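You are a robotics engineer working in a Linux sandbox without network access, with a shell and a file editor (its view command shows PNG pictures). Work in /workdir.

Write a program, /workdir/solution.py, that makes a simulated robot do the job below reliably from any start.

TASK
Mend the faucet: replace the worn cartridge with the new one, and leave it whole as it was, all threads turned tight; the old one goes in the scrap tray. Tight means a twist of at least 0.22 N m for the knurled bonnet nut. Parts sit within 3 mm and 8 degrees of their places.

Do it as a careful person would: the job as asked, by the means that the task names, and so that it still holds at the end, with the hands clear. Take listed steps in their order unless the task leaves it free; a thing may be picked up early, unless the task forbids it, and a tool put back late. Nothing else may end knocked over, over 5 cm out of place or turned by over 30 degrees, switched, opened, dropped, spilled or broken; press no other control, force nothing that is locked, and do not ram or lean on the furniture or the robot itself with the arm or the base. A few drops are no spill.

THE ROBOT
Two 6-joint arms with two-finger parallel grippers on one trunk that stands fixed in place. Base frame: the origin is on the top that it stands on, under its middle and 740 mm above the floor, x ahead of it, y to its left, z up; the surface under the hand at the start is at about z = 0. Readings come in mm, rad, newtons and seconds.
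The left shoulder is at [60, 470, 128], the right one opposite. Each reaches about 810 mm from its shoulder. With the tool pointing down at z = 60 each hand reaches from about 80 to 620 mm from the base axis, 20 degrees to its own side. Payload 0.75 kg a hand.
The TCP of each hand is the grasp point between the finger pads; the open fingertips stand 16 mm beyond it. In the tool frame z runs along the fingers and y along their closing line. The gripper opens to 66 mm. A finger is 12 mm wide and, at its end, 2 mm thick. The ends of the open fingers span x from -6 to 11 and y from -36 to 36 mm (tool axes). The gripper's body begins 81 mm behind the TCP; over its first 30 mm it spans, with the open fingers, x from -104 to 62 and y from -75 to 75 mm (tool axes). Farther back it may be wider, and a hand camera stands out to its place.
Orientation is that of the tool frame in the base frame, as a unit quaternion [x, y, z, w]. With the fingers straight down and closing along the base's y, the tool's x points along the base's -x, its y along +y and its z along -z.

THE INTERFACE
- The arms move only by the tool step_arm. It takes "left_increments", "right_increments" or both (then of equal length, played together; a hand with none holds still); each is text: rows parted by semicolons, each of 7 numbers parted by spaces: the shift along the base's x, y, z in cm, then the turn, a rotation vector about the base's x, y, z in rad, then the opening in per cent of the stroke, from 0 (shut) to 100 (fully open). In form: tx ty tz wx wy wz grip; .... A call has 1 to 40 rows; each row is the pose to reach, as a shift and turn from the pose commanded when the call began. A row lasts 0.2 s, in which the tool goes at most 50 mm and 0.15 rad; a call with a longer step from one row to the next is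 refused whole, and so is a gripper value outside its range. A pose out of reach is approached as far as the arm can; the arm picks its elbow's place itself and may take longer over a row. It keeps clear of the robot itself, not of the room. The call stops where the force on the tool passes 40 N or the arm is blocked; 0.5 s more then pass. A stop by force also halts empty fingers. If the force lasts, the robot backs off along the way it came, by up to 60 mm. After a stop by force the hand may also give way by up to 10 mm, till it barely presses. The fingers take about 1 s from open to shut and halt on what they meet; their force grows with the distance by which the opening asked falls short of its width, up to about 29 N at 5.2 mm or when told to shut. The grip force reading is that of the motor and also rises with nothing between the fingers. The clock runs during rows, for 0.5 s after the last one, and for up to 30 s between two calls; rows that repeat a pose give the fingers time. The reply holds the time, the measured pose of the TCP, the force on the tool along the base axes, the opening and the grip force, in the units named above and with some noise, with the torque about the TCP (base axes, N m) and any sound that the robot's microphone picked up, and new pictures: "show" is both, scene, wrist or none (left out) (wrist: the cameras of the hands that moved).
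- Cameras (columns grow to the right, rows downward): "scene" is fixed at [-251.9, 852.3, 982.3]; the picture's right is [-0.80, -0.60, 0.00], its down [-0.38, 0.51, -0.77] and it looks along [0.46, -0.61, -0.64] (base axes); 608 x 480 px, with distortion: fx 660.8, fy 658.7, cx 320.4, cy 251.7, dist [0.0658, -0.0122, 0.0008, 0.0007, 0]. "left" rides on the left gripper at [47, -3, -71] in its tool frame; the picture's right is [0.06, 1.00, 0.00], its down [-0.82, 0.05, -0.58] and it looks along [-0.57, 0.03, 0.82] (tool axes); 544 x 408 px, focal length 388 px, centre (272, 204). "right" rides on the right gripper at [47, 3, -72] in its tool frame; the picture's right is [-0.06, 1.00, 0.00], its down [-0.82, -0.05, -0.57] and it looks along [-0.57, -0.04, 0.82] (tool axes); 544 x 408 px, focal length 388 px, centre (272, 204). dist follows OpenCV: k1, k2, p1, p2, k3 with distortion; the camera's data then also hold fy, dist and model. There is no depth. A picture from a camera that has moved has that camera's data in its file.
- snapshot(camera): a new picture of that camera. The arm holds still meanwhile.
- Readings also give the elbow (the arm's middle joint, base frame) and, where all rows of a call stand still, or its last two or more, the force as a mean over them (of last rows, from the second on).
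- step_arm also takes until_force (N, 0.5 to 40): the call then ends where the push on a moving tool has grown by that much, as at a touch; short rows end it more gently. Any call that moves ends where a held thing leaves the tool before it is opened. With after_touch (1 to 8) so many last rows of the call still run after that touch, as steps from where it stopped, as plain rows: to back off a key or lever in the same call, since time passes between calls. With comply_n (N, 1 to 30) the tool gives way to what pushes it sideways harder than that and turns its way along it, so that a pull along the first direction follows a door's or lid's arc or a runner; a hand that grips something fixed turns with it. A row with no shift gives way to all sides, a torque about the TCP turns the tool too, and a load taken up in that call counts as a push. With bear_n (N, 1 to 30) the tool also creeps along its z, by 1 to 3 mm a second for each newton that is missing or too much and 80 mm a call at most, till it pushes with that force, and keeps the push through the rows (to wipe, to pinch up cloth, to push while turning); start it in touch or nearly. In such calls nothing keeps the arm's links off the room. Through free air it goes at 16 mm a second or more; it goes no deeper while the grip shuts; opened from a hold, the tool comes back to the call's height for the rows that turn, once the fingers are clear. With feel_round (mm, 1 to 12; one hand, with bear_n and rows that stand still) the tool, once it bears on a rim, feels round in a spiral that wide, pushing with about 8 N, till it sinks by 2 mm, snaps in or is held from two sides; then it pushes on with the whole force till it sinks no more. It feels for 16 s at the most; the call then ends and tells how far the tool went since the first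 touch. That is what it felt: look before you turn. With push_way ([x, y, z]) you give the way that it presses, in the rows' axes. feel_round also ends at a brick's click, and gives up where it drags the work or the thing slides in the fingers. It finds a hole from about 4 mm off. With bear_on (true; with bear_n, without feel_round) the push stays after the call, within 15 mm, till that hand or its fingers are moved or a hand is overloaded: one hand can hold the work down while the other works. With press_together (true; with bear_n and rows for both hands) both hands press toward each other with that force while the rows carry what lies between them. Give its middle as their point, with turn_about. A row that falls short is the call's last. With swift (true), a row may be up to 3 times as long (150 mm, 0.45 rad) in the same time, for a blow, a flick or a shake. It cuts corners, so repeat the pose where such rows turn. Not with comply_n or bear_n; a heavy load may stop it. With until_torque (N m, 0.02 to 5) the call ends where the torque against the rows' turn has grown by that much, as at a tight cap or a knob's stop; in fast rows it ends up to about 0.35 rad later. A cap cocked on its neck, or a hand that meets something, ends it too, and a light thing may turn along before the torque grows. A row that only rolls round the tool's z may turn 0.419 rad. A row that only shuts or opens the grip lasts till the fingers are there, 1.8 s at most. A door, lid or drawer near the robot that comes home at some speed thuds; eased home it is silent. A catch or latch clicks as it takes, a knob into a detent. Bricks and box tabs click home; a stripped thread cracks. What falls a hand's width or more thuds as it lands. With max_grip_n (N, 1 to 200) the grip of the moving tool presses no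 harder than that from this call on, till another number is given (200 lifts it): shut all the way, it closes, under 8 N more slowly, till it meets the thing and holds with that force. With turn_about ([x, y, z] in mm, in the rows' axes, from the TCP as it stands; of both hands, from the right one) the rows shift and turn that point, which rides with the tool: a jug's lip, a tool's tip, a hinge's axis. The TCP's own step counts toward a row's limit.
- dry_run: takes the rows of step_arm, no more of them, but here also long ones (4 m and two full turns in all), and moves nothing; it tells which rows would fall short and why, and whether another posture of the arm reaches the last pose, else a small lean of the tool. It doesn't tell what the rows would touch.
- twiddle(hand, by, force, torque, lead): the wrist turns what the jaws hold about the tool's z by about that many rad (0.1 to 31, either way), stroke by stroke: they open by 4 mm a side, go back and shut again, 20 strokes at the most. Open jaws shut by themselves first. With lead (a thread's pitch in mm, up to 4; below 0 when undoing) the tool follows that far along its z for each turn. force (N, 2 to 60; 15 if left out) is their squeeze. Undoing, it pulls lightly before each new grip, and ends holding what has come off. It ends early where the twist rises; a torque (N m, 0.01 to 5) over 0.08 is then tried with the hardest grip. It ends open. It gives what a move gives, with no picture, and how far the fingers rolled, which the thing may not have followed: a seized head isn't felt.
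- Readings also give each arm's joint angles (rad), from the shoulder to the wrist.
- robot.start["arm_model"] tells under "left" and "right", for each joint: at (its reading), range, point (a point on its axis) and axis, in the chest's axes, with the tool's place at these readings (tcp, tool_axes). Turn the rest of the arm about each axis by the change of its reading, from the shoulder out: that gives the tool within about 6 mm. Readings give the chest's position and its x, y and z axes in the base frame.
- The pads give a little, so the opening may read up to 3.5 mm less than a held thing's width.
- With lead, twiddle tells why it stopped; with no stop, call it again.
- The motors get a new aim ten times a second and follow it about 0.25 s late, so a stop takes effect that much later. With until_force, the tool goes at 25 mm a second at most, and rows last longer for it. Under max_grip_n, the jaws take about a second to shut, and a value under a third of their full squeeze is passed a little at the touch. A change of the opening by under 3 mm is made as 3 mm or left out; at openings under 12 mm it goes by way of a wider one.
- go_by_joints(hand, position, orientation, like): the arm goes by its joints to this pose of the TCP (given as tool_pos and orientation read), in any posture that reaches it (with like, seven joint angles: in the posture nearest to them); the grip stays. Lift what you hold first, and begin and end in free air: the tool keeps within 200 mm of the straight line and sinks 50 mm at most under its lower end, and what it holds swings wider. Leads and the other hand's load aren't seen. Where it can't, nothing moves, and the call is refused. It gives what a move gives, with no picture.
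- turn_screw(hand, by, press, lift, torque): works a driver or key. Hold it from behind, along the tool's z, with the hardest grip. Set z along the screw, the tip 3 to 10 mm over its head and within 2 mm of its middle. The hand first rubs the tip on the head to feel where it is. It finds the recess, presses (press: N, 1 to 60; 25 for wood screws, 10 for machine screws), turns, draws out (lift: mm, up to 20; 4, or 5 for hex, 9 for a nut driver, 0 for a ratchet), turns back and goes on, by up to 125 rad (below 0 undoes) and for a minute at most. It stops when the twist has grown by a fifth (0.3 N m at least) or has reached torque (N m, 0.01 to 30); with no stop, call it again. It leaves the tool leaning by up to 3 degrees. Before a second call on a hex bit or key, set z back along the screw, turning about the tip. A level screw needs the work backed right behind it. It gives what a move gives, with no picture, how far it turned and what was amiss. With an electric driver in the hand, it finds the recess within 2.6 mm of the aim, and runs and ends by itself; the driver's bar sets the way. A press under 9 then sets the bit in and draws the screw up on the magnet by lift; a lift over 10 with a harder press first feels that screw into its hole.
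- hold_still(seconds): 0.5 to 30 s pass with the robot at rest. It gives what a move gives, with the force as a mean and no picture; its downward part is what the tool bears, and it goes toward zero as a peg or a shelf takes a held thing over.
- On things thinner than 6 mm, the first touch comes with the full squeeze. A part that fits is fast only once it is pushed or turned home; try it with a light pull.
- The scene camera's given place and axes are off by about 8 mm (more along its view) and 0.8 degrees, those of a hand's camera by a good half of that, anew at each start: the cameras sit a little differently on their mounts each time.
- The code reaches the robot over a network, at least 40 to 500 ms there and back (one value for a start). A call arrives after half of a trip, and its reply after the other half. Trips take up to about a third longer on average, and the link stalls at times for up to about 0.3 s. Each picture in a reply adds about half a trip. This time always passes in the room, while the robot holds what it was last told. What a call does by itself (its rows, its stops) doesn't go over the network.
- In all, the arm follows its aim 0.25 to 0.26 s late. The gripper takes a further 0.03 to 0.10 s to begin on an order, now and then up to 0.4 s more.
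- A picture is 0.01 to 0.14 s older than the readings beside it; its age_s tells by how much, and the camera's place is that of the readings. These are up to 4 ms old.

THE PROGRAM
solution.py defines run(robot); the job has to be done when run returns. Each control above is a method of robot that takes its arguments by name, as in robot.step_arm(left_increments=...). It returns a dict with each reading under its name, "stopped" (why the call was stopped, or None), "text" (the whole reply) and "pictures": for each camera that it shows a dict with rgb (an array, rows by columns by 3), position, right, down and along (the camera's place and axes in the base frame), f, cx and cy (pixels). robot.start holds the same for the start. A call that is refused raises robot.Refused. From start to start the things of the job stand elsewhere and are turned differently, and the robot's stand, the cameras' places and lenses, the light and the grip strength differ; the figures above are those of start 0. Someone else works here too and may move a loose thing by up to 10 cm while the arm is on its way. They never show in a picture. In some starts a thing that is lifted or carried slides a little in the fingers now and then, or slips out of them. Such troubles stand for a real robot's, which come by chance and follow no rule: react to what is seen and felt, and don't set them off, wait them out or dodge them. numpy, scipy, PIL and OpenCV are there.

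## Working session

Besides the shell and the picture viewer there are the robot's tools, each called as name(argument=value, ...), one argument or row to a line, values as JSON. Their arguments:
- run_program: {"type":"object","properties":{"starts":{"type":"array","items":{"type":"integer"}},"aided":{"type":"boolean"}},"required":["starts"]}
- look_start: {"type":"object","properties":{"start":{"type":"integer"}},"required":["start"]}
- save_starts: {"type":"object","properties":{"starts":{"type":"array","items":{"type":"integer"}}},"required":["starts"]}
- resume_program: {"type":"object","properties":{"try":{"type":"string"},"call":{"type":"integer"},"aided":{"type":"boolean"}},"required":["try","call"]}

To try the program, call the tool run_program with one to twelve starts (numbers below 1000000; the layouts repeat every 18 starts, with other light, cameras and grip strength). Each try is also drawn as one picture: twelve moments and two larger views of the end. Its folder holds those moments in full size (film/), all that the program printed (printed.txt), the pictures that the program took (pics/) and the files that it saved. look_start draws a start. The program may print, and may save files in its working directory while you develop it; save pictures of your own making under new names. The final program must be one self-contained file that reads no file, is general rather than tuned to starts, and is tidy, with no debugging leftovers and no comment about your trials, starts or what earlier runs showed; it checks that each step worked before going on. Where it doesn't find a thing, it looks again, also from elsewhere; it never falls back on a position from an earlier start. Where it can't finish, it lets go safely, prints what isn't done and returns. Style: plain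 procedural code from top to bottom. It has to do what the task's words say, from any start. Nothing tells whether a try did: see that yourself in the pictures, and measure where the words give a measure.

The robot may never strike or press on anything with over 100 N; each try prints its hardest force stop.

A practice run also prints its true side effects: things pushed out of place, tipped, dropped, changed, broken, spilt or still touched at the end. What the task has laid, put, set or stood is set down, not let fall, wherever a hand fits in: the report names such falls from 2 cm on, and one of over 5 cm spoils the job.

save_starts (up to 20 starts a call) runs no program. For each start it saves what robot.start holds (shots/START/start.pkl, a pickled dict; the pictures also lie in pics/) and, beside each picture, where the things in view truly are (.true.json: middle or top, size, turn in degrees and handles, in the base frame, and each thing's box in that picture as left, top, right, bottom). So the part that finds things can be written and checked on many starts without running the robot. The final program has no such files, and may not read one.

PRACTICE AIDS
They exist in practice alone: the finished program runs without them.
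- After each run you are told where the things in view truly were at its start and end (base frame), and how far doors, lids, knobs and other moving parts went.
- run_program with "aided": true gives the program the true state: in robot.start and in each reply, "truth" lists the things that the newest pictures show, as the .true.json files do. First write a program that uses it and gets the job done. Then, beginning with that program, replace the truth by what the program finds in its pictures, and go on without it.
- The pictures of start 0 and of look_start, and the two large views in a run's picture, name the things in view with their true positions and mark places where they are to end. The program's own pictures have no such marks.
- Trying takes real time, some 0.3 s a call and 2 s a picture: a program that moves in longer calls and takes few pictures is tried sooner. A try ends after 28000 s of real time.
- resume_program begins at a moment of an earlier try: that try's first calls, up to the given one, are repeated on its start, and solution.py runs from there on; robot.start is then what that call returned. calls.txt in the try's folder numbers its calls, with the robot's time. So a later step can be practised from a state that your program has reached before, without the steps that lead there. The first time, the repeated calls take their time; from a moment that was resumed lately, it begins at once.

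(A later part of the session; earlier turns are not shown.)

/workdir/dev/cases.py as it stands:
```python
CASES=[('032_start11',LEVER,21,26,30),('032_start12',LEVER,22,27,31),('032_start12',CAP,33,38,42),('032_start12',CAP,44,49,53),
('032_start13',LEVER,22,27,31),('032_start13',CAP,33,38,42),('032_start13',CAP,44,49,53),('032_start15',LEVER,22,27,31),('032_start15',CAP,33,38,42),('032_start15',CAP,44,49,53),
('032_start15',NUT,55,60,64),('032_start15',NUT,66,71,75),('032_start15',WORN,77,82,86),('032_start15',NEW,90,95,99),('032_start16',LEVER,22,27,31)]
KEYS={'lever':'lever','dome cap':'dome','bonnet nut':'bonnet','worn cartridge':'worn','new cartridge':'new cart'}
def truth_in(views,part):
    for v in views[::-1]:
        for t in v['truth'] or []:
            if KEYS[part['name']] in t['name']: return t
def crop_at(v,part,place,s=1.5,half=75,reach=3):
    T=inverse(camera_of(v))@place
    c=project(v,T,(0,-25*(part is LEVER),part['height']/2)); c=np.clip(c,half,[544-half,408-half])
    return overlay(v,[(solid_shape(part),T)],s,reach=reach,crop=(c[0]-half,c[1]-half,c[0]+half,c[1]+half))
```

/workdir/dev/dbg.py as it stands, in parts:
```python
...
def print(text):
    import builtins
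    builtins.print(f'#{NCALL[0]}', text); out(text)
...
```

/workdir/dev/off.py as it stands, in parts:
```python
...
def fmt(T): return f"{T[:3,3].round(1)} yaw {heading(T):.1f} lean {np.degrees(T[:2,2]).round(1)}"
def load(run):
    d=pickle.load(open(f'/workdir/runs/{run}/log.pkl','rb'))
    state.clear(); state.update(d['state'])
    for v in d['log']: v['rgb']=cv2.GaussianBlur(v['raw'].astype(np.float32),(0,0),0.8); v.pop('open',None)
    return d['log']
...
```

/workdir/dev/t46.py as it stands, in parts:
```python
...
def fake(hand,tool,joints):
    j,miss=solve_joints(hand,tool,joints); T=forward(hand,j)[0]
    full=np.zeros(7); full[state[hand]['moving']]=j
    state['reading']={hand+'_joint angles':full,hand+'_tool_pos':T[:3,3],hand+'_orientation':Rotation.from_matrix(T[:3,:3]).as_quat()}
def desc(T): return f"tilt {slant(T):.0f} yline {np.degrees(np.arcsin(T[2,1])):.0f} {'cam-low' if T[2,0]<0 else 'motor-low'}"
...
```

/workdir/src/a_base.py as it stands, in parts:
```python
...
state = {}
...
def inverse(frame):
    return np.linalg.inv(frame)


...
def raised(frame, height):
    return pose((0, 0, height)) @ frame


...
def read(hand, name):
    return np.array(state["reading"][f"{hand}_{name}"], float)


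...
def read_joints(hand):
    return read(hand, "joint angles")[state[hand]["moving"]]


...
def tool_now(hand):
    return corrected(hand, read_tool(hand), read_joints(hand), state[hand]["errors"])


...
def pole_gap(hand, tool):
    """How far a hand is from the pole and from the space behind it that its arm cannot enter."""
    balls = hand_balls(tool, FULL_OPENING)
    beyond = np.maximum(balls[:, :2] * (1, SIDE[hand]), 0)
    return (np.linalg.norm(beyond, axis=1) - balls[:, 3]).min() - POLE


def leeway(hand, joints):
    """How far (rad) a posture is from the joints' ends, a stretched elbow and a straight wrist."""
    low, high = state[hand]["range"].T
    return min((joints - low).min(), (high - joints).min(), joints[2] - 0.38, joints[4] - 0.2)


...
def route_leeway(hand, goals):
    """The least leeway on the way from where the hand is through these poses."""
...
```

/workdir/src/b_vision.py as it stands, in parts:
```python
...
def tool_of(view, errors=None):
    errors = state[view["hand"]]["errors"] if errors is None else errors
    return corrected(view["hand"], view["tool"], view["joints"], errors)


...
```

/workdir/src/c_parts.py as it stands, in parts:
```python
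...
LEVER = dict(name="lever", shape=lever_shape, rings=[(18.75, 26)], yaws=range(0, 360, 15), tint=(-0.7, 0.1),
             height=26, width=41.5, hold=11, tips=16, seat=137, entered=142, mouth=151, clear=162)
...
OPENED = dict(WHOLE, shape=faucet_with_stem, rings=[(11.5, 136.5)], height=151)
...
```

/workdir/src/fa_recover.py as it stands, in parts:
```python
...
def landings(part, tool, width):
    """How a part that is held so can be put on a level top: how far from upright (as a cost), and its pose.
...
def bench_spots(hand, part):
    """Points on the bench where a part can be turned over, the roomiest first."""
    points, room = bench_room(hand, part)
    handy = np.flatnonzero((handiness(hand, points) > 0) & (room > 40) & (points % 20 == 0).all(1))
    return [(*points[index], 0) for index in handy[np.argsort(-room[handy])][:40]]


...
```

View /workdir/pics/v.png

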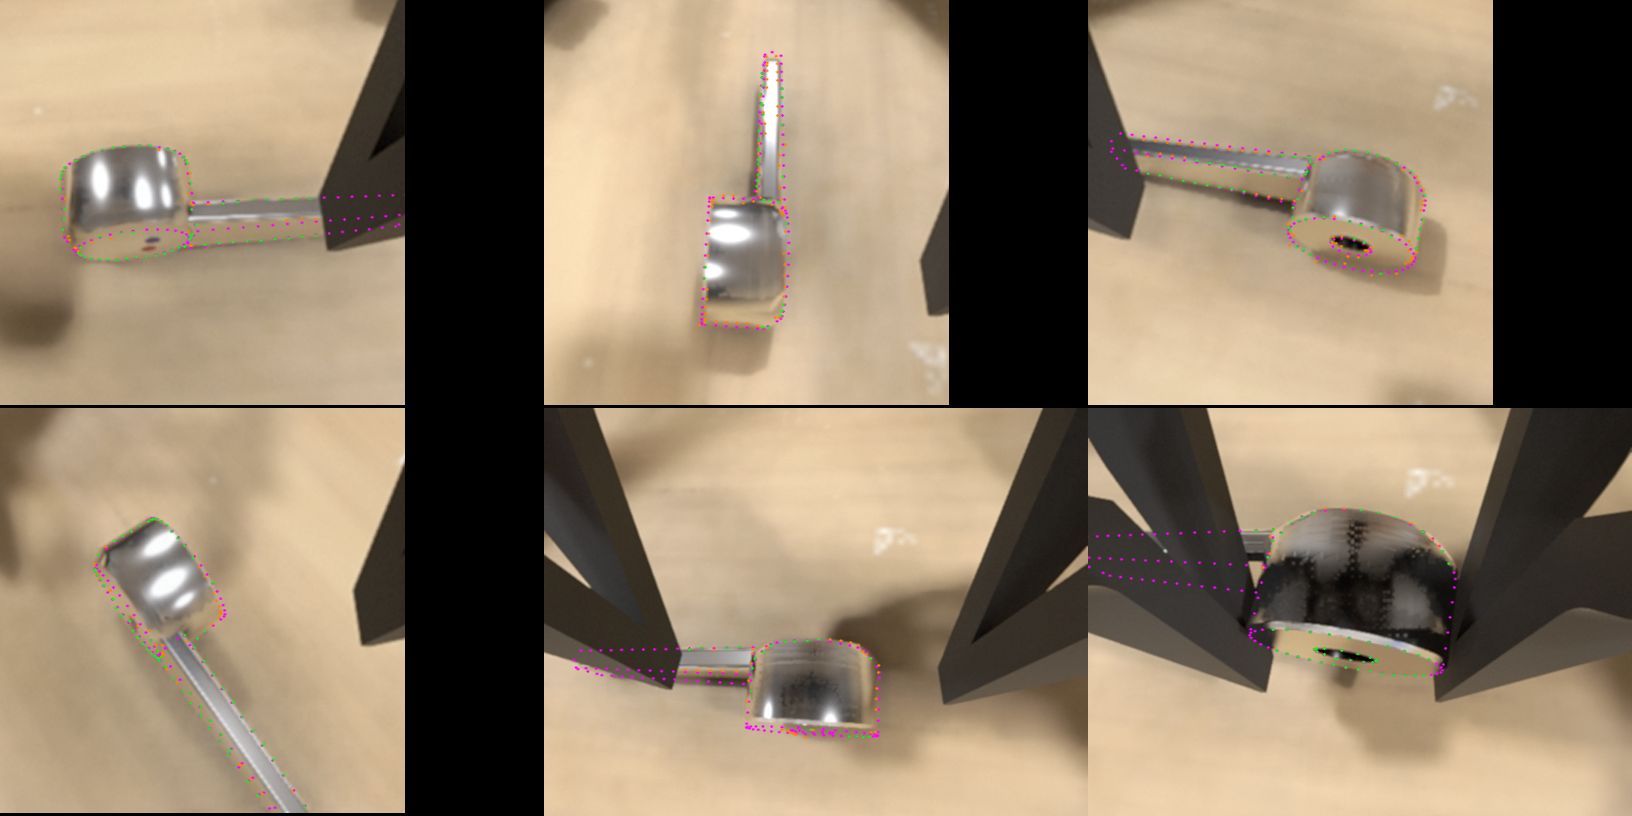

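```bash
cd /workdir && cat > dev/t49.py <<'E'
exec(open('/workdir/dev/off.py').read()); exec(open('/workdir/dev/t46.py').read().split('for k,')[0].split("res=pickle")[1].split('\n',1)[1])
log=load('034_start12'); state['stage']=OPENED; hand='left'; v=log[-1]
fake(hand,tool_of(v),v['joints']); state[hand]['holding']=LEVER
tool=inverse(state[hand]['grip']); print(fmt(tool), tool.round(2))
print([(c,desc(p@tool)) for c,p in landings(LEVER,tool,43)])
print(len(bench_spots(hand,LEVER)), bench_spots(hand,LEVER)[:5], pole_gap(hand,tool_now(hand)), read_joints(hand), leeway(hand,read_joints(hand)))
print(route_leeway(hand,[raised(tool_now(hand),100)]))
E
python3 dev/t49.py
```

```text
[2.5 1.7 3.8] yaw -161.2 lean [-52.  -15.3] [[ 0.27  0.32 -0.91  2.51]
 [ 0.21 -0.94 -0.27  1.69]
 [-0.94 -0.12 -0.32  3.79]
 [ 0.    0.    0.    1.  ]]
[]
40 [(np.int64(320), np.int64(160), 0), (np.int64(160), np.int64(220), 0), (np.int64(160), np.int64(200), 0), (np.int64(180), np.int64(200), 0), (np.int64(160), np.int64(180), 0)] 123.1830571991799 [ 1.81 -0.16  2.46 -0.48  0.9  -1.04] 0.6422878950199262
0.7314647601252362
```

```bash
cd /workdir && wc -l src/*.py && cat mk.sh && cat src/a_base.py
```

```text
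   389 src/a_base.py
   270 src/b_vision.py
   143 src/c_parts.py
   133 src/d_calib.py
   186 src/e_find.py
   292 src/ea_fallen.py
   357 src/f_handle.py
   212 src/fa_recover.py
   250 src/g_job.py
  2232 total
#!/bin/bash
cd /workdir; cat src/*.py dev/dbg.py dev/$1.py > solution.py; python3 -m py_compile solution.py
"""Replace the worn cartridge of a single-lever faucet.

Both hands first calibrate themselves on the faucet with their own cameras. The nearer hand
takes off lever, dome cap and bonnet nut and stands them on the bench. The right hand sets the
worn cartridge in the scrap tray and the left hand fits the new one. The nearer hand then
screws the nut tight and presses cap and lever home.

Lengths are in mm, angles in degrees (joints in rad), poses are 4 x 4 matrices. A part's frame
has its origin in the middle of its underside, z up, and -y toward spout, key or lever arm.
"""
from contextlib import suppress
from functools import cache
from itertools import product

import cv2
import numpy as np
from scipy.ndimage import gaussian_filter1d
from scipy.optimize import least_squares
from scipy.spatial.transform import Rotation

HANDS = ("left", "right")
SIDE = {"left": 1, "right": -1}
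FULL_OPENING = 66.0
FINGERTIP = 16.0        # the fingertips lie this far beyond the TCP
WRIST = 200.0           # the wrist lies this far behind it
REACH = 586.0           # how far the wrist may be from the shoulder with the elbow still bent
PAD_MIDDLE = 2.0        # the middle of the pads lies this far along the tool's x
POLE = 25.0             # the radius of the pole that stands at the origin

# The arm's errors: six joint offsets and the wrist's sag (degrees), a height offset (mm),
# then the shift (mm) and turn (degrees) of the camera on its mount.
ERROR_SPREAD = np.array([0.7, 0.7, 1.5, 3, 3, 3, 0.5, 4, 5, 5, 6, 0.5, 0.5, 0.5])

state = {}


class Trouble(Exception):
    """A step that cannot be done."""


class Setback(Trouble):
    """A step that went amiss and is worth another try."""


# ---------------------------------------------------------------- poses

def pose(position=(0, 0, 0), turn=(0, 0, 0)):
    """A pose from a position and a rotation vector."""
    result = np.eye(4)
    result[:3, :3] = cv2.Rodrigues(np.radians(np.array(turn, float)))[0]
    result[:3, 3] = position
    return result


def inverse(frame):
    return np.linalg.inv(frame)


def carry(frame, points):
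    return np.asarray(points, float) @ frame[:3, :3].T + frame[:3, 3]


def turn_of(frame):
    return Rotation.from_matrix(frame[:3, :3]).as_rotvec(degrees=True)


def wrap(angle):
    return (angle + 180) % 360 - 180


def heading(frame):
    """How far a frame's y axis is turned from the base's y, seen from above."""
    return np.degrees(np.arctan2(-frame[0, 1], frame[1, 1]))


def slant(frame):
    """The angle between a frame's z axis and the plumb line."""
    return np.degrees(np.arccos(min(1.0, abs(frame[2, 2]))))


def lean_of(tool):
    """The level rotation vector that takes a tool from straight down to where it points."""
    axis = np.cross((0, 0, -1), tool[:3, 2])
    return axis * np.degrees(np.arccos(np.clip(-tool[2, 2], -1, 1))) / max(np.linalg.norm(axis), 1e-9)


def standing(x, y, z=0.0, yaw=0.0):
    return pose((x, y, z), (0, 0, yaw))


def raised(frame, height):
    return pose((0, 0, height)) @ frame


def pointing(position, yaw, tilt=0.0):
    """A tool pose with level closing line, the fingers tilted from straight down toward yaw."""
    return pose(position, (0, 0, yaw)) @ pose(turn=(0, 180 - tilt, 0))


# ---------------------------------------------------------------- the arms

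def other(hand):
    return HANDS[hand == "left"]


def note(reply):
    state["reading"] = reply
    snap, pop = [reply["text"].rfind(sound) for sound in ("snap", "pop")]
    if snap != pop:
        state["snapped"] = snap > pop
    return reply


def read(hand, name):
    return np.array(state["reading"][f"{hand}_{name}"], float)


def push_force(hand):
    return read(hand, "wrist_force")[2]


def read_joints(hand):
    return read(hand, "joint angles")[state[hand]["moving"]]


def read_tool(hand):
    tool = pose(read(hand, "tool_pos"))
    tool[:3, :3] = Rotation.from_quat(read(hand, "orientation")).as_matrix()
    return tool


def set_up(robot):
    state.clear()
    state.update(robot=robot, reading=robot.start, snapped=False)
    chest = np.array(robot.start["chest position"], float)
    for hand in HANDS:
        model = robot.start["arm_model"][hand]
        lengths = np.linalg.norm(model["axis"], axis=1)
        moving = lengths > 0.5
        tool = pose(chest + model["tcp"])
        tool[:3, :3] = Rotation.from_matrix(np.transpose(model["tool_axes"])).as_matrix()
        state[hand] = {
            "moving": moving,
            "at": np.array(model["at"])[moving],
            "range": np.array(model["range"])[moving],
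            "points": np.array(model["point"])[moving] + chest,
            "axes": np.array(model["axis"])[moving] / lengths[moving, None],
            "tool": tool,
            "errors": np.zeros(len(ERROR_SPREAD)),
            "opening": FULL_OPENING,
            "holding": None,
            "strain": np.zeros(6),
            "parked": False,
        }
        state[hand]["mount"] = inverse(read_tool(hand)) @ given_camera(robot.start["pictures"][hand])


def forward(hand, joints):
    """The tool's pose at these joint angles, and a point and direction of each joint's axis."""
    arm = state[hand]
    rotation, shift = np.eye(3), np.zeros(3)
    points, axes = np.empty((6, 3)), np.empty((6, 3))
    for k, angle in enumerate(joints - arm["at"]):
        points[k] = rotation @ arm["points"][k] + shift
        axes[k] = rotation @ arm["axes"][k]
        rotation = rotation @ cv2.Rodrigues(arm["axes"][k] * angle)[0]
        shift = points[k] - rotation @ arm["points"][k]
    moved = np.eye(4)
    moved[:3, :3], moved[:3, 3] = rotation, shift
    return moved @ arm["tool"], points, axes


def joint_offsets(tool, axes, errors):
    """True joint angles less those read; the wrist also gives way to the hand's weight."""
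    offsets = errors[:6].copy()
    offsets[3:5] += errors[6] * (axes[3:5] @ (-tool[1, 2], tool[0, 2], 0))
    return np.radians(offsets)


def corrected(hand, tool, joints, errors):
    """Where a tool truly is that is read at this pose."""
    nominal, _, axes = forward(hand, joints)
    true = forward(hand, joints + joint_offsets(nominal, axes, errors))[0]
    return raised(true @ inverse(nominal) @ tool, errors[7])


def tool_now(hand):
    return corrected(hand, read_tool(hand), read_joints(hand), state[hand]["errors"])


def solve_joints(hand, goal, joints):
    """The joint readings near the given ones that bring the true tool to goal, and the miss."""
    errors = state[hand]["errors"]
    goal = raised(goal, -errors[7])
    for _ in range(25):
        nominal, _, axes = forward(hand, joints)
        tool, points, axes = forward(hand, joints + joint_offsets(nominal, axes, errors))
        turn = cv2.Rodrigues(goal[:3, :3] @ tool[:3, :3].T)[0].ravel()
        miss = np.r_[goal[:3, 3] - tool[:3, 3], 200 * turn]
        if np.abs(miss).max() < 0.02:
            break
        jacobian = np.vstack([np.cross(axes, tool[:3, 3] - points).T, 200 * axes.T])
        step = np.linalg.solve(jacobian.T @ jacobian + 9 * np.eye(6), jacobian.T @ miss)
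        joints = joints + step * min(1.0, 0.3 / np.abs(step).max())
        joints[2] = max(joints[2], 0.25)
    return joints, np.linalg.norm(miss)


def hand_balls(tool, opening):
    """Balls (middle and radius) that cover a hand."""
    y = opening / 2
    half = [(2, y, 8, 8), (0, y + 6, -12, 16), (-2, y + 8, -38, 25), (-2, y + 8, -62, 26),
            (-6, 20, -88, 34), (-6, 55, -88, 34)]
    body = [(48, 0, -80, 24), (-93, 0, -115, 46), (-55, 0, -110, 30), (-10, 0, -130, 42),
            (-10, 0, -170, 42), (0, 0, -205, 36)]
    balls = np.array(half + [(x, -y, z, radius) for x, y, z, radius in half] + body)
    return np.c_[carry(tool, balls[:, :3]), balls[:, 3]]


def pole_gap(hand, tool):
    """How far a hand is from the pole and from the space behind it that its arm cannot enter."""
    balls = hand_balls(tool, FULL_OPENING)
    beyond = np.maximum(balls[:, :2] * (1, SIDE[hand]), 0)
    return (np.linalg.norm(beyond, axis=1) - balls[:, 3]).min() - POLE


def leeway(hand, joints):
    """How far (rad) a posture is from the joints' ends, a stretched elbow and a straight wrist."""
    low, high = state[hand]["range"].T
    return min((joints - low).min(), (high - joints).min(), joints[2] - 0.38, joints[4] - 0.2)


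def plan_line(hand, joints, start, goal, pace=35.0):
    """Postures along the straight line from start to goal, and the least leeway on it."""
    leans = [lean_of(frame) for frame in (start, goal)]
    yaws = [heading(pose(turn=-lean) @ frame) for lean, frame in zip(leans, (start, goal))]
    lean = leans[1] - leans[0]
    way = goal[:3, 3] - start[:3, 3]
    shortest = wrap(yaws[1] - yaws[0])
    plans = []
    for swing in (shortest, shortest - np.copysign(360, shortest)):
        count = int(max(np.linalg.norm(way) / pace, np.hypot(swing, np.linalg.norm(lean)) / 7)) + 1
        postures, least = [joints], np.inf
        for part in np.arange(1, count + 1) / count:
            point = pose(start[:3, 3] + way * part, leans[0] + lean * part)
            point = point @ pointing((0, 0, 0), yaws[0] + swing * part)
            posture, miss = solve_joints(hand, point, postures[-1])
            postures.append(posture)
            least = min(least, leeway(hand, posture) - miss / 10, pole_gap(hand, point) / 50)
        plans.append((postures[1:], least))
        low, high = state[hand]["range"][5]
        if low < postures[-1][5] < high:
            return plans[-1]
    return max(plans, key=lambda plan: plan[1])


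def route_leeway(hand, goals):
    """The least leeway on the way from where the hand is through these poses."""
    joints, start, least = read_joints(hand), tool_now(hand), np.inf
    for goal in goals:
        postures, room = plan_line(hand, joints, start, goal, pace=80)
        joints, start, least = postures[-1], goal, min(least, room)
        if least < -0.3:
            break
    return least


def step(hand, rows, **options):
    """Play rows of shift (mm) and turn (degrees) with the hand's present opening."""
    grip = 100 * state[hand]["opening"] / FULL_OPENING
    lines = [np.r_[np.array(row[:3]) / 10, np.radians(row[3:]), grip] for row in rows]
    text = "; ".join(" ".join(f"{value:.4f}" for value in line) for line in lines)
    state[hand]["parked"] = False
    return note(state["robot"].step_arm(**{f"{hand}_increments": text}, **options))


def glide(hand, row, rest=0):
    """Shift and turn by one row's worth, in as many rows as that takes."""
    count = int(max(np.linalg.norm(row[:3]) / 20, np.linalg.norm(row[3:]) / 5)) + 1
    return step(hand, [row * min((k + 1) / count, 1) for k in range(count + rest)])


def has_lost(hand):
    return state[hand]["holding"] is not None and read(hand, "grip_width") < 0.72 * state[hand]["width"]


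def check_hold(hand):
    if has_lost(hand):
        raise Setback(f"the {state[hand]['holding']['name']} slipped out of the {hand} hand")


def move(hand, goal, pace=35.0, rest=1):
    """Move the true tool straight to goal, at most pace mm a row and gently with a part in hand."""
    start = tool_now(hand)
    pace = min(pace, 14) if state[hand]["holding"] else pace
    first = solve_joints(hand, start, read_joints(hand))[0]
    postures = [first] + plan_line(hand, first, start, goal, pace)[0]
    frames = [forward(hand, first)[0]]
    for before, after in zip(postures, postures[1:]):
        end = forward(hand, after)[0]
        count = int(max(np.linalg.norm((end - frames[-1])[:3, 3]) / 44, np.abs(after - before).max() / 0.2,
                        np.linalg.norm(turn_of(end @ inverse(frames[-1]))) / 7.5)) + 1
        frames += [forward(hand, before + (after - before) * (k + 1) / count)[0] for k in range(count)]
    for begin in range(0, len(frames) - 1, 22):
        origin = frames[begin]
        rows = [np.r_[frame[:3, 3] - origin[:3, 3], turn_of(frame @ inverse(origin))]
                for frame in frames[begin + 1:begin + 23]]
        if begin + 23 >= len(frames):
            rows += rows[-1:] * rest
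        stopped = step(hand, rows)["stopped"]
        check_hold(hand)
        if stopped:
            raise Setback(f"the {hand} hand was stopped on its way ({stopped})")


def roll(hand, angle, rise=0.0, pace=8.0, **options):
    """Turn the last joint alone, anticlockwise seen from above, and lift the hand meanwhile."""
    count = int(abs(angle) / pace) + 1
    whole = np.r_[0, 0, rise, -read_tool(hand)[:3, 2] * angle]
    return step(hand, [whole * (k + 1) / count for k in range(count)], **options)


def gap_to(hand, goal):
    """The shift and the turn from the true tool to goal."""
    tool = tool_now(hand)
    return goal[:3, 3] - tool[:3, 3], turn_of(goal @ inverse(tool))


def nudge(hand, goal, point=(0, 0, 0), gain=0.8):
    """Swing the wrist, which hardly sticks, so that a point in the hand comes over its place."""
    tool = tool_now(hand)
    wrist, here = carry(tool, (0, 0, -WRIST)), carry(tool, point)
    miss = (carry(goal, point) - here) * (gain, gain, 0)
    swing = np.degrees(np.cross((0, 0, 1), miss) / min((here - wrist)[2], -170))
    turn = swing + tool[:3, 2] * ((gain * gap_to(hand, goal)[1] - swing) @ tool[:3, 2])
    glide(hand, np.r_[np.cross(np.radians(turn), tool[:3, 3] - wrist), turn])


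def settle(hand, goal, within=0.7, point=(0, 0, 0), tries=10):
    """Work off what the joints' friction leaves of the way to goal; returns the sideways miss."""
    for attempt in range(tries + 1):
        shift, turn = gap_to(hand, goal)
        shift[2] *= push_force(hand) < 9
        miss = np.linalg.norm((carry(goal, point) - carry(tool_now(hand), point))[:2])
        at_wrist = shift + np.cross(np.radians(turn), goal[:3, 2] * -WRIST)
        rough = np.linalg.norm(at_wrist[:2]) > 4 or abs(shift[2]) > 2
        if attempt == tries or miss < within and not rough and abs(turn[2]) < 1.5:
            return miss
        if rough and attempt < tries - 3:
            glide(hand, np.r_[shift, turn] * 0.8)
        else:
            nudge(hand, goal, point)


def set_grip(hand, opening):
    """Open or shut the fingers and wait till they have come to rest."""
    state[hand]["opening"] = opening
    for rows in (3, 2, 2, 2):
        before = read(hand, "grip_width")
        step(hand, [np.zeros(6)] * rows)
        width = read(hand, "grip_width")
        if abs(width - opening) < 1 or abs(width - before) < 0.4:
            break


def shoulder(hand):
    return state[hand]["points"][1]


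def bearing(hand, point):
    """The direction and distance from a hand's shoulder to a point, seen from above."""
    x, y = np.array(point[:2]) - shoulder(hand)[:2]
    return np.degrees(np.arctan2(y, x)), np.hypot(x, y)


def stretch(hand, tool):
    return np.linalg.norm(carry(tool, (0, 0, -WRIST)) - shoulder(hand))


def within_reach(hand, tool, reach=REACH):
    """The pose with the fingers leant outward as far as the arm needs to get there."""
    outward = np.radians(bearing(hand, tool[:2, 3])[0])
    for lean in range(60):
        leant = pose(tool[:3, 3], (lean * np.sin(outward), -lean * np.cos(outward), 0)) @ pose(-tool[:3, 3]) @ tool
        if stretch(hand, leant) <= reach:
            break
    return leant
```

```bash
cd /workdir && cat src/b_vision.py src/c_parts.py
```

```text
# ---------------------------------------------------------------- pictures

ANY, WARMER, COOLER, DARKER = range(4)      # how the inside of an outline differs from the outside


def given_camera(picture):
    camera = pose(picture["position"])
    axes = np.column_stack([picture["right"], picture["down"], picture["along"]])
    camera[:3, :3] = Rotation.from_matrix(axes).as_matrix()
    return camera


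def look(hand):
    """A picture of the resting hand's camera, with the readings that go with it."""
    picture = step(hand, [np.zeros(6)] * 2, show="wrist")["pictures"][hand]
    return {
        "hand": hand,
        "rgb": cv2.GaussianBlur(picture["rgb"].astype(np.float32), (0, 0), 0.8),
        "f": picture["f"],
        "centre": np.array([picture["cx"], picture["cy"]]),
        "tool": read_tool(hand),
        "joints": read_joints(hand),
        "width": float(read(hand, "grip_width")),
        "given": given_camera(picture),
    }


def mount(hand, errors=None):
    """The camera's pose in the tool's frame."""
    errors = state[hand]["errors"] if errors is None else errors
    return state[hand]["mount"] @ pose(errors[8:11], errors[11:14])


def tool_of(view, errors=None):
    errors = state[view["hand"]]["errors"] if errors is None else errors
    return corrected(view["hand"], view["tool"], view["joints"], errors)


def camera_of(view, errors=None):
    return tool_of(view, errors) @ mount(view["hand"], errors)


def project(view, in_camera, points):
    points = carry(in_camera, points)
    return view["centre"] + view["f"] * points[..., :2] / np.maximum(points[..., 2:], 1.0)


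def on_level(view, pixels, height):
    """Where the lines of sight through these pixels meet a level plane."""
    camera = camera_of(view)
    flat = (np.atleast_2d(pixels) - view["centre"]) / view["f"]
    rays = np.c_[flat, np.ones(len(flat))] @ camera[:3, :3].T
    return camera[:3, 3] + rays * (height - camera[2, 3]) / np.minimum(rays[:, 2:], -0.02)


def sample(image, pixels, outside=0):
    pixels = pixels.astype(np.float32)
    return cv2.remap(image, pixels[..., 0], pixels[..., 1], cv2.INTER_LINEAR,
                     borderMode=cv2.BORDER_CONSTANT, borderValue=outside)


def warmth(rgb):
    return np.log((rgb[..., 0] + 8) / (rgb[..., 2] + 8))


def redness(rgb):
    red, green, blue = np.moveaxis(rgb, -1, 0)
    return np.minimum(red - 2 * green + blue, red - blue) / (red + 25)


def blueness(rgb):
    red, green, blue = np.moveaxis(rgb, -1, 0)
    return (blue - (red + green) / 2) / (blue + 25)


def patches(score, level, smallest=5):
    """The patches where score passes level: rows of column, row and area."""
    count, _, stats, middles = cv2.connectedComponentsWithStats((score > level).astype(np.uint8))
    found = np.c_[middles, stats[:, cv2.CC_STAT_AREA]][1:count]
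    return found[found[:, 2] >= smallest]


def find_dot(view, colour, pixel, radius, reach):
    """The middle of a dot of this colour and about this radius (pixels) near a pixel, or None."""
    span = int(reach + 2 * radius + 4)
    grid = np.stack(np.meshgrid(*[np.arange(-span, span + 1)] * 2), -1) + np.round(pixel)
    score = colour(sample(view["rgb"], grid))
    smooth = cv2.blur(score, (int(radius) // 2 * 2 + 1,) * 2)
    smooth[np.linalg.norm(grid - pixel, axis=-1) > reach + radius] = -1
    peak = np.unravel_index(smooth.argmax(), smooth.shape)
    if smooth[peak] < 0.12:
        return None
    ground = max(np.median(score[np.linalg.norm(grid - grid[peak], axis=-1) < 2.2 * radius + 2]), 0)
    labels = cv2.connectedComponents((score > (smooth[peak] + ground) / 2).astype(np.uint8))[1]
    dot = labels == labels[peak]
    if labels[peak] == 0 or not 0.3 < dot.sum() / (np.pi * radius ** 2) < 1.7:
        return None
    return grid[dot].mean(0)


# ---------------------------------------------------------------- outlines
# An outline is an array with a row for each sample: a point, a second point a little farther
# along the edge (so that the inside lies to the left as the camera sees it) and the contrast.

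def segment(start, end, contrast, count):
    start, end = np.array(start, float), np.array(end, float)
    points = start + (end - start) * ((np.arange(count) + 1) / (count + 1))[:, None]
    return np.c_[points, points + (end - start) / 100, np.full(count, contrast)]


def arc(radius, height, contrast, middle=0.0, span=360.0, count=48):
    angles = np.radians(middle + span * ((np.arange(count) + 0.5) / count - 0.5))
    ends = [np.c_[radius * np.cos(a), radius * np.sin(a), np.full(count, height)]
            for a in (angles, angles + 0.01)]
    return np.c_[ends[0], ends[1], np.full(count, contrast)]


def unhidden(outline, eye, posts):
    """The samples that no post (radius, bottom, top) on the part's axis hides from the eye."""
    points = outline[:, :3]
    rays = eye - points
    keep = np.ones(len(points), bool)
    for radius, bottom, top in posts:
        first, last = [np.clip((z - points[:, 2]) / rays[:, 2], 0, 1) for z in (bottom, top)]
        nearest = -(points[:, :2] * rays[:, :2]).sum(1) / (rays[:, :2] ** 2).sum(1)
        passing = points[:, :2] + rays[:, :2] * np.clip(nearest, first, last)[:, None]
        keep &= (np.linalg.norm(passing, axis=1) > radius) | (last <= first)
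    return outline[keep]


def finger_outline(width):
    pieces = []
    for side in (-1, 1):
        y = side * width / 2
        corners = [(-10.7, y, -30), (-2.6, y, FINGERTIP), (7.5, y, FINGERTIP),
                   (7.5, y + side * 1.1, FINGERTIP), (12, y + side * 19.3, -15)][::-side]
        counts = [24, 6, 0, 20][::-side]
        pieces += [segment(a, b, DARKER, n) for a, b, n in zip(corners, corners[1:], counts) if n]
    return np.vstack(pieces)


def open_area(view):
    """Which pixels are free of the fingers and the picture's rim."""
    if "open" not in view:
        area = np.zeros(view["rgb"].shape[:2], np.uint8)
        area[3:-3, 3:-3] = 1
        in_camera = inverse(mount(view["hand"]))
        for side in (-1, 1):
            y = side * view["width"] / 2
            corners = [(-15, y, -55), (-2.6, y, FINGERTIP), (7.5, y, FINGERTIP),
                       (15, y + side * 32, -36), (15, y + side * 60, -36), (0, y + side * 60, -60)]
            hull = cv2.convexHull(project(view, in_camera, corners).astype(np.int32))
            cv2.fillConvexPoly(area, hull, 0)
            cv2.polylines(area, [hull], True, 0, 7)
        view["open"] = area
    return view["open"]


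def find_edges(view, in_camera, outline, reach):
    """Search across each sample of an outline for its edge: model points, pixels and normals."""
    pixels = project(view, in_camera, outline[:, :3])
    along = project(view, in_camera, outline[:, 3:6]) - pixels
    normals = np.c_[-along[:, 1], along[:, 0]] / (np.linalg.norm(along, axis=1)[:, None] + 1e-9)
    offsets = np.arange(-reach - 4, reach + 4.1, 0.5)
    lines = pixels[:, None] + normals[:, None] * offsets[:, None]
    colours = sample(view["rgb"], lines)
    slope = np.linalg.norm(gaussian_filter1d(colours, 1.5, axis=1, order=1), axis=2)
    inner, outer = np.roll(colours, 6, 1), np.roll(colours, -6, 1)
    warmer = warmth(inner) - warmth(outer)
    darker = np.log((outer.sum(2) + 30) / (inner.sum(2) + 30))
    contrast = outline[:, 6:7].astype(int)
    fitting = np.choose(contrast, [np.ones_like(warmer), warmer / 0.5, -warmer / 0.3, darker])
    usable = (sample(open_area(view), lines) > 0) | (contrast == DARKER)
    usable &= (np.abs(offsets) <= reach) & (fitting > 0.4) & (colours.min(2) + colours.max(2) > 0)
    usable &= (slope >= np.roll(slope, 1, 1)) & (slope > np.roll(slope, -1, 1)) & (slope > 1.0)
    nearness = 1 - 0.5 * (offsets / reach) ** 2
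    score = np.where(usable, np.sqrt(slope) * np.minimum(fitting, 1) * nearness, 0)
    found = score.max(1) > 0
    rows, best = np.flatnonzero(found), score.argmax(1)[found]
    before, at, after = slope[rows, best - 1], slope[rows, best], slope[rows, best + 1]
    exact = offsets[best] + 0.25 * (before - after) / (before - 2 * at + after)
    return outline[found, :3], pixels[found] + normals[found] * exact[:, None], normals[found]


def find_dots(view, in_camera, dots, reach):
    """Those dots of a shape that show: their points on the shape and their pixels."""
    found = []
    for point, radius, colour in dots:
        size = view["f"] * radius / np.linalg.norm(carry(in_camera, point))
        pixel = find_dot(view, colour, project(view, in_camera, point), size, reach)
        if pixel is not None:
            found.append((point, pixel))
    return found


def measure(view, in_camera, shape, reach):
    """Find a shape's edges and dots: their points on the shape, their pixels and normals."""
    outline, dots = shape(inverse(in_camera)[:3, 3])
    found = [find_edges(view, in_camera, outline, reach)]
    for point, pixel in find_dots(view, in_camera, dots, reach):
        found.append((np.tile(point, (8, 1)), np.tile(pixel, (8, 1)), np.tile(np.eye(2), (4, 1))))
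    return [np.vstack(column) for column in zip(*found)]


def misfit(view, in_camera, measured):
    points, pixels, normals = measured
    return ((project(view, in_camera, points) - pixels) * normals).sum(1)


def fit(sights, frames, values, spread, reaches):
    """Adjust values till the shapes lie on their edges.

    sights are pairs of view and shape, frames(values) gives each shape's pose in its camera,
    spread is how far each value is expected to be from 0, reaches are the search widths of the
    rounds. Returns the values and, for each sight, how many samples agree with them.
    """
    def residuals(trial, measured, scale):
        pixels = np.concatenate([misfit(view, frame, found) for (view, _), frame, found
                                 in zip(sights, frames(trial), measured)]) / scale
        return np.r_[0.7 * np.sign(pixels) * np.sqrt(np.log1p(pixels ** 2)), trial / spread]

    for reach in reaches:
        measured = [measure(view, frame, shape, reach) for (view, shape), frame in zip(sights, frames(values))]
        values = least_squares(residuals, values, args=(measured, max(0.7, reach / 5)),
                               x_scale=spread, max_nfev=12, ftol=1e-4).x
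    agreeing = [int((np.abs(misfit(view, frame, found)) < 1.2).sum())
                for (view, _), frame, found in zip(sights, frames(values), measured)]
    return values, agreeing


def in_sight(view, in_camera, shape):
    """How many of a shape's samples lie in the open part of the picture."""
    outline, dots = shape(inverse(in_camera)[:3, 3])
    points = np.vstack([outline[:, :3]] + [[point] * 8 for point, _, _ in dots])
    return int(sample(open_area(view), project(view, in_camera, points)[None]).sum())


def fit_part(view, shape, guess, pivot, spread, reaches=(12, 6, 3)):
    """A part's pose from one picture, and what share of it agrees; spread is in pivot's frame."""
    def placed(values):
        return pivot @ pose(values[:3], values[3:]) @ inverse(pivot) @ guess

    from_base = inverse(camera_of(view))
    values, agreeing = fit([(view, shape)], lambda values: [from_base @ placed(values)],
                           np.zeros(6), np.array(spread, float), reaches)
    return placed(values), agreeing[0] / max(in_sight(view, from_base @ placed(values), shape), 50)


def ring_places(view, rings, middle, span=130, count=4):
    """Where near middle an upright part with these level circles on it seems to stand."""
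    steps = np.arange(-span - 26, span + 27)
    ground = np.stack(np.meshgrid(steps, steps, [0]), -1)[:, :, 0] + middle
    shades = np.log(view["rgb"] + 25)
    score = 0
    for radius, height in rings:
        pixels = project(view, inverse(camera_of(view)), ground + (0, 0, height))
        plan, seen = sample(shades, pixels), sample(open_area(view), pixels)
        slopes = [cv2.Sobel(plan, cv2.CV_32F, *order) * seen[..., None] for order in ((1, 0), (0, 1))]
        for angle in np.arange(24) * np.pi / 12:
            across = np.abs(slopes[0] * np.cos(angle) + slopes[1] * np.sin(angle)).max(2)
            along = np.abs(slopes[1] * np.cos(angle) - slopes[0] * np.sin(angle)).max(2)
            x, y = 26 + round(radius * np.cos(angle)), 26 + round(radius * np.sin(angle))
            edge = (across - along) / (across + along + 0.2)
            score = score + edge[y:y + 2 * span + 1, x:x + 2 * span + 1]
    score = cv2.GaussianBlur(score.astype(np.float32), (0, 0), 0.8)
    peaks = np.argwhere(score == cv2.dilate(score, np.ones((15, 15))))
    peaks = peaks[np.argsort(-score[tuple(peaks.T)])[:count]]
    return [ground[row + 26, column + 26] for row, column in peaks]


# ---------------------------------------------------------------- the parts' shapes
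# A shape gives, for an eye in the part's frame, the outline and the dots (point, radius, colour).

SLAB = np.array([(-90, 50), (-90, -100), (90, -100), (90, 50)], float)
SLAB_TOP = 36.0
COLLAR_TOP = 117.0
NECK, STEM = (11.3, 36.0, 51.55), (6.2, 51.5, 66.0)        # radius, bottom and top on a cartridge
LEVER_DOTS = np.array([(-4, -5.3, 26.2), (4, -5.3, 26.2)])


def sight_angles(eye, radius):
    """The direction of the eye from the axis, and half the arc of a cylinder that faces it."""
    return (np.degrees(np.arctan2(eye[1], eye[0])),
            np.degrees(np.arccos(min(1.0, radius / np.hypot(eye[0], eye[1])))))


def far_arc(eye, radius, height, contrast, count):
    facing, half = sight_angles(eye, radius)
    return arc(radius, height, contrast, facing + 180, 360 - 2 * half, count)


def near_arc(eye, radius, height, contrast, count):
    facing, half = sight_angles(eye, radius)
    return arc(radius, height, contrast, facing, 2 * half, int(count * half / 90))


def flanks(eye, radius, bottom, top, contrast, count):
    facing, half = np.radians(sight_angles(eye, radius))
    rising, falling = [(radius * np.cos(a), radius * np.sin(a)) for a in (facing + half, facing - half)]
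    count *= half > 0.3
    return np.vstack([segment((*rising, bottom), (*rising, top), contrast, count),
                      segment((*falling, top), (*falling, bottom), contrast, count)])


def lever_shape(eye):
    arm = [segment((x, -24, 25.5), (x, -60, 25.5), ANY, 8) for x in (-10.5, 10.5)]
    dots = [(point, 2.4, colour) for point, colour in zip(LEVER_DOTS, (redness, blueness))]
    return np.vstack([arc(18.75, 26, ANY)] + arm), dots


def cap_shape(eye):
    """The hole, the outside, and as much of the lower rim as shows through the hole."""
    facing = sight_angles(eye, 0)[0]
    inside = arc(23.6, 0, ANY, facing + 180, 80, 20)
    passing = inside[:, :2] + (eye[:2] - inside[:, :2]) * 27.7 / eye[2]
    return np.vstack([arc(12.57, 27.7, ANY, count=44), inside[np.linalg.norm(passing, axis=1) < 11.3],
                      arc(22.6, 23.2, ANY, facing + 180, 110, 14),
                      near_arc(eye, 25.6, 0, ANY, 20), flanks(eye, 25.6, 1, 13, ANY, 3)]), []


def nut_shape(eye):
    return np.vstack([arc(22.5, 16, ANY), arc(12.35, 16, ANY, count=32), near_arc(eye, 22.7, 0.2, ANY, 20)]), []


def stem_shape(eye):
    """The top of a cartridge, which shows whatever is fitted round it."""
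    corners = np.array([(-1, -1), (1, -1), (1, 1), (-1, 1)])
    edges = [unhidden(arc(11.5, NECK[2], ANY, count=36), eye, [STEM])]
    for a, b in zip(corners, np.roll(corners, -1, 0)):
        a, b = 0.9 * a + 0.1 * b, 0.9 * b + 0.1 * a
        facing = (a + b) @ eye[:2] > 40
        for size, height in [(4.16, STEM[2]), (4.45, 52)] if facing else [(4.45, STEM[2])]:
            edges.append(segment((*a * size, height), (*b * size, height), ANY, 6))
    sides = [np.linalg.det([eye[:2], corner]) for corner in corners]
    for corner in corners[[np.argmin(sides), np.argmax(sides)]] * 4.34:
        edges.append(segment((*corner, STEM[1]), (*corner, STEM[2]), ANY, 5))
    return np.vstack(edges), []


def cartridge_shape(eye, contrast=ANY):
    body = [unhidden(far_arc(eye, 17.5, 35.4, contrast, 24), eye, [NECK, STEM]),
            near_arc(eye, 17.5, 35.4, ANY, 16), near_arc(eye, 17.5, 0.9, contrast, 24),
            flanks(eye, 17.4, 3, 33, contrast, 8)]
    dot = unhidden(np.array([(-14.3, 0, 36.2)]), eye, [(12.5, 36, NECK[2])])
    return np.vstack(body + [stem_shape(eye)[0]]), [(point, 1.8, redness) for point in dot]


def blue_cartridge_shape(eye):
    return cartridge_shape(eye, COOLER)


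# What is known of each loose part. rings: the circles on it that it is found by (radius, height).
# yaws: the turns that it is tried in. tint: how much warmer than the bench it looks, at least and at most.
# width, hold: the jaws' opening on it and the height at which they hold it. tips: their opening to press on it.
# seat, entered, mouth, clear: the height of its underside in its seat (for the nut, where its thread
# begins), well entered, at the seat's mouth, and passing over the faucet.
LEVER = dict(name="lever", shape=lever_shape, rings=[(18.75, 26)], yaws=range(0, 360, 15), tint=(-0.7, 0.1),
             height=26, width=41.5, hold=11, tips=16, seat=137, entered=142, mouth=151, clear=162)
CAP = dict(name="dome cap", shape=cap_shape, rings=[(12.6, 27.7), (12.6, 27.7), (22.5, 23)], yaws=[0], tint=(-0.7, 0.1),
           height=28, width=50.4, hold=12, tips=30, seat=107, entered=112, mouth=125, clear=162)
NUT = dict(name="bonnet nut", shape=nut_shape, rings=[(22.5, 16), (12.35, 16)], yaws=[0], tint=(0.1, 2),
           height=16, width=44.9, hold=10.5, seat=113.5, entered=119, mouth=126, clear=162)
WORN = dict(name="worn cartridge", shape=cartridge_shape, rings=[(11.5, 51.5), (17.5, 35.5)], yaws=range(0, 360, 18),
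            tint=(-0.4, 0.4), height=66, width=21.6, hold=48, seat=85, entered=110, mouth=117, clear=130)
NEW = dict(WORN, name="new cartridge", shape=blue_cartridge_shape, tint=(-3, -0.5))
PARTS = (LEVER, CAP, NUT, WORN, NEW)
THREAD_PITCH, THREAD = 1.5, 1080.0        # the nut is tight this far down its thread
SCRAP_TRAY, TRAY_FLOOR = (130, 160), 4.0


def slab_outline(eye, top):
    """The slab's edges that stand clear against the bench, beside a faucet that is top high."""
    edges = [segment((*a, SLAB_TOP), (*b, SLAB_TOP), COOLER, 30)
             for a, b in zip(SLAB, np.roll(SLAB, -1, 0))
             if np.linalg.det([b - a, eye[:2] - a]) > -2 * np.linalg.norm(b - a)]
    outline = unhidden(np.vstack(edges), eye, [(29, SLAB_TOP, top)])
    points, keep = outline[:, :3], np.ones(len(outline), bool)
    for height in [62, 80, 98] + [156] * (top > 156):
        passing = points + (eye - points) * (height - SLAB_TOP) / (eye[2] - SLAB_TOP)
        keep &= (np.abs(passing[:, 0]) > 19) | (passing[:, 1] > 0) | (passing[:, 1] < -124)
    return outline[keep]


def on_slab(eye, shape, seat, top):
    lift = np.array([0, 0, seat])
    outline, dots = shape(eye - lift)
    return (np.vstack([slab_outline(eye, top), outline + np.r_[lift, lift, 0]]),
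            [(point + lift, radius, colour) for point, radius, colour in dots])


def whole_faucet(eye):
    return on_slab(eye, lever_shape, LEVER["seat"], 163)


def faucet_with_stem(eye):
    return on_slab(eye, stem_shape, NEW["seat"], 151)


def empty_faucet(eye):
    rim = unhidden(far_arc(eye, 25.35, 107.4, ANY, 24), eye, [(21, 107, COLLAR_TOP)])
    return np.vstack([slab_outline(eye, COLLAR_TOP), rim, far_arc(eye, 20.05, COLLAR_TOP, WARMER, 32),
                      near_arc(eye, 17.5, COLLAR_TOP, COOLER, 28)]), []


WHOLE = dict(name="faucet", shape=whole_faucet, rings=[(18.75, 163)], yaws=range(-40, 41, 8), height=163)
OPENED = dict(WHOLE, shape=faucet_with_stem, rings=[(11.5, 136.5)], height=151)
EMPTY = dict(WHOLE, shape=empty_faucet, rings=[(20, COLLAR_TOP), (17.5, COLLAR_TOP)], height=COLLAR_TOP)


def fingers(width):
    return lambda eye: (finger_outline(width), [])
```

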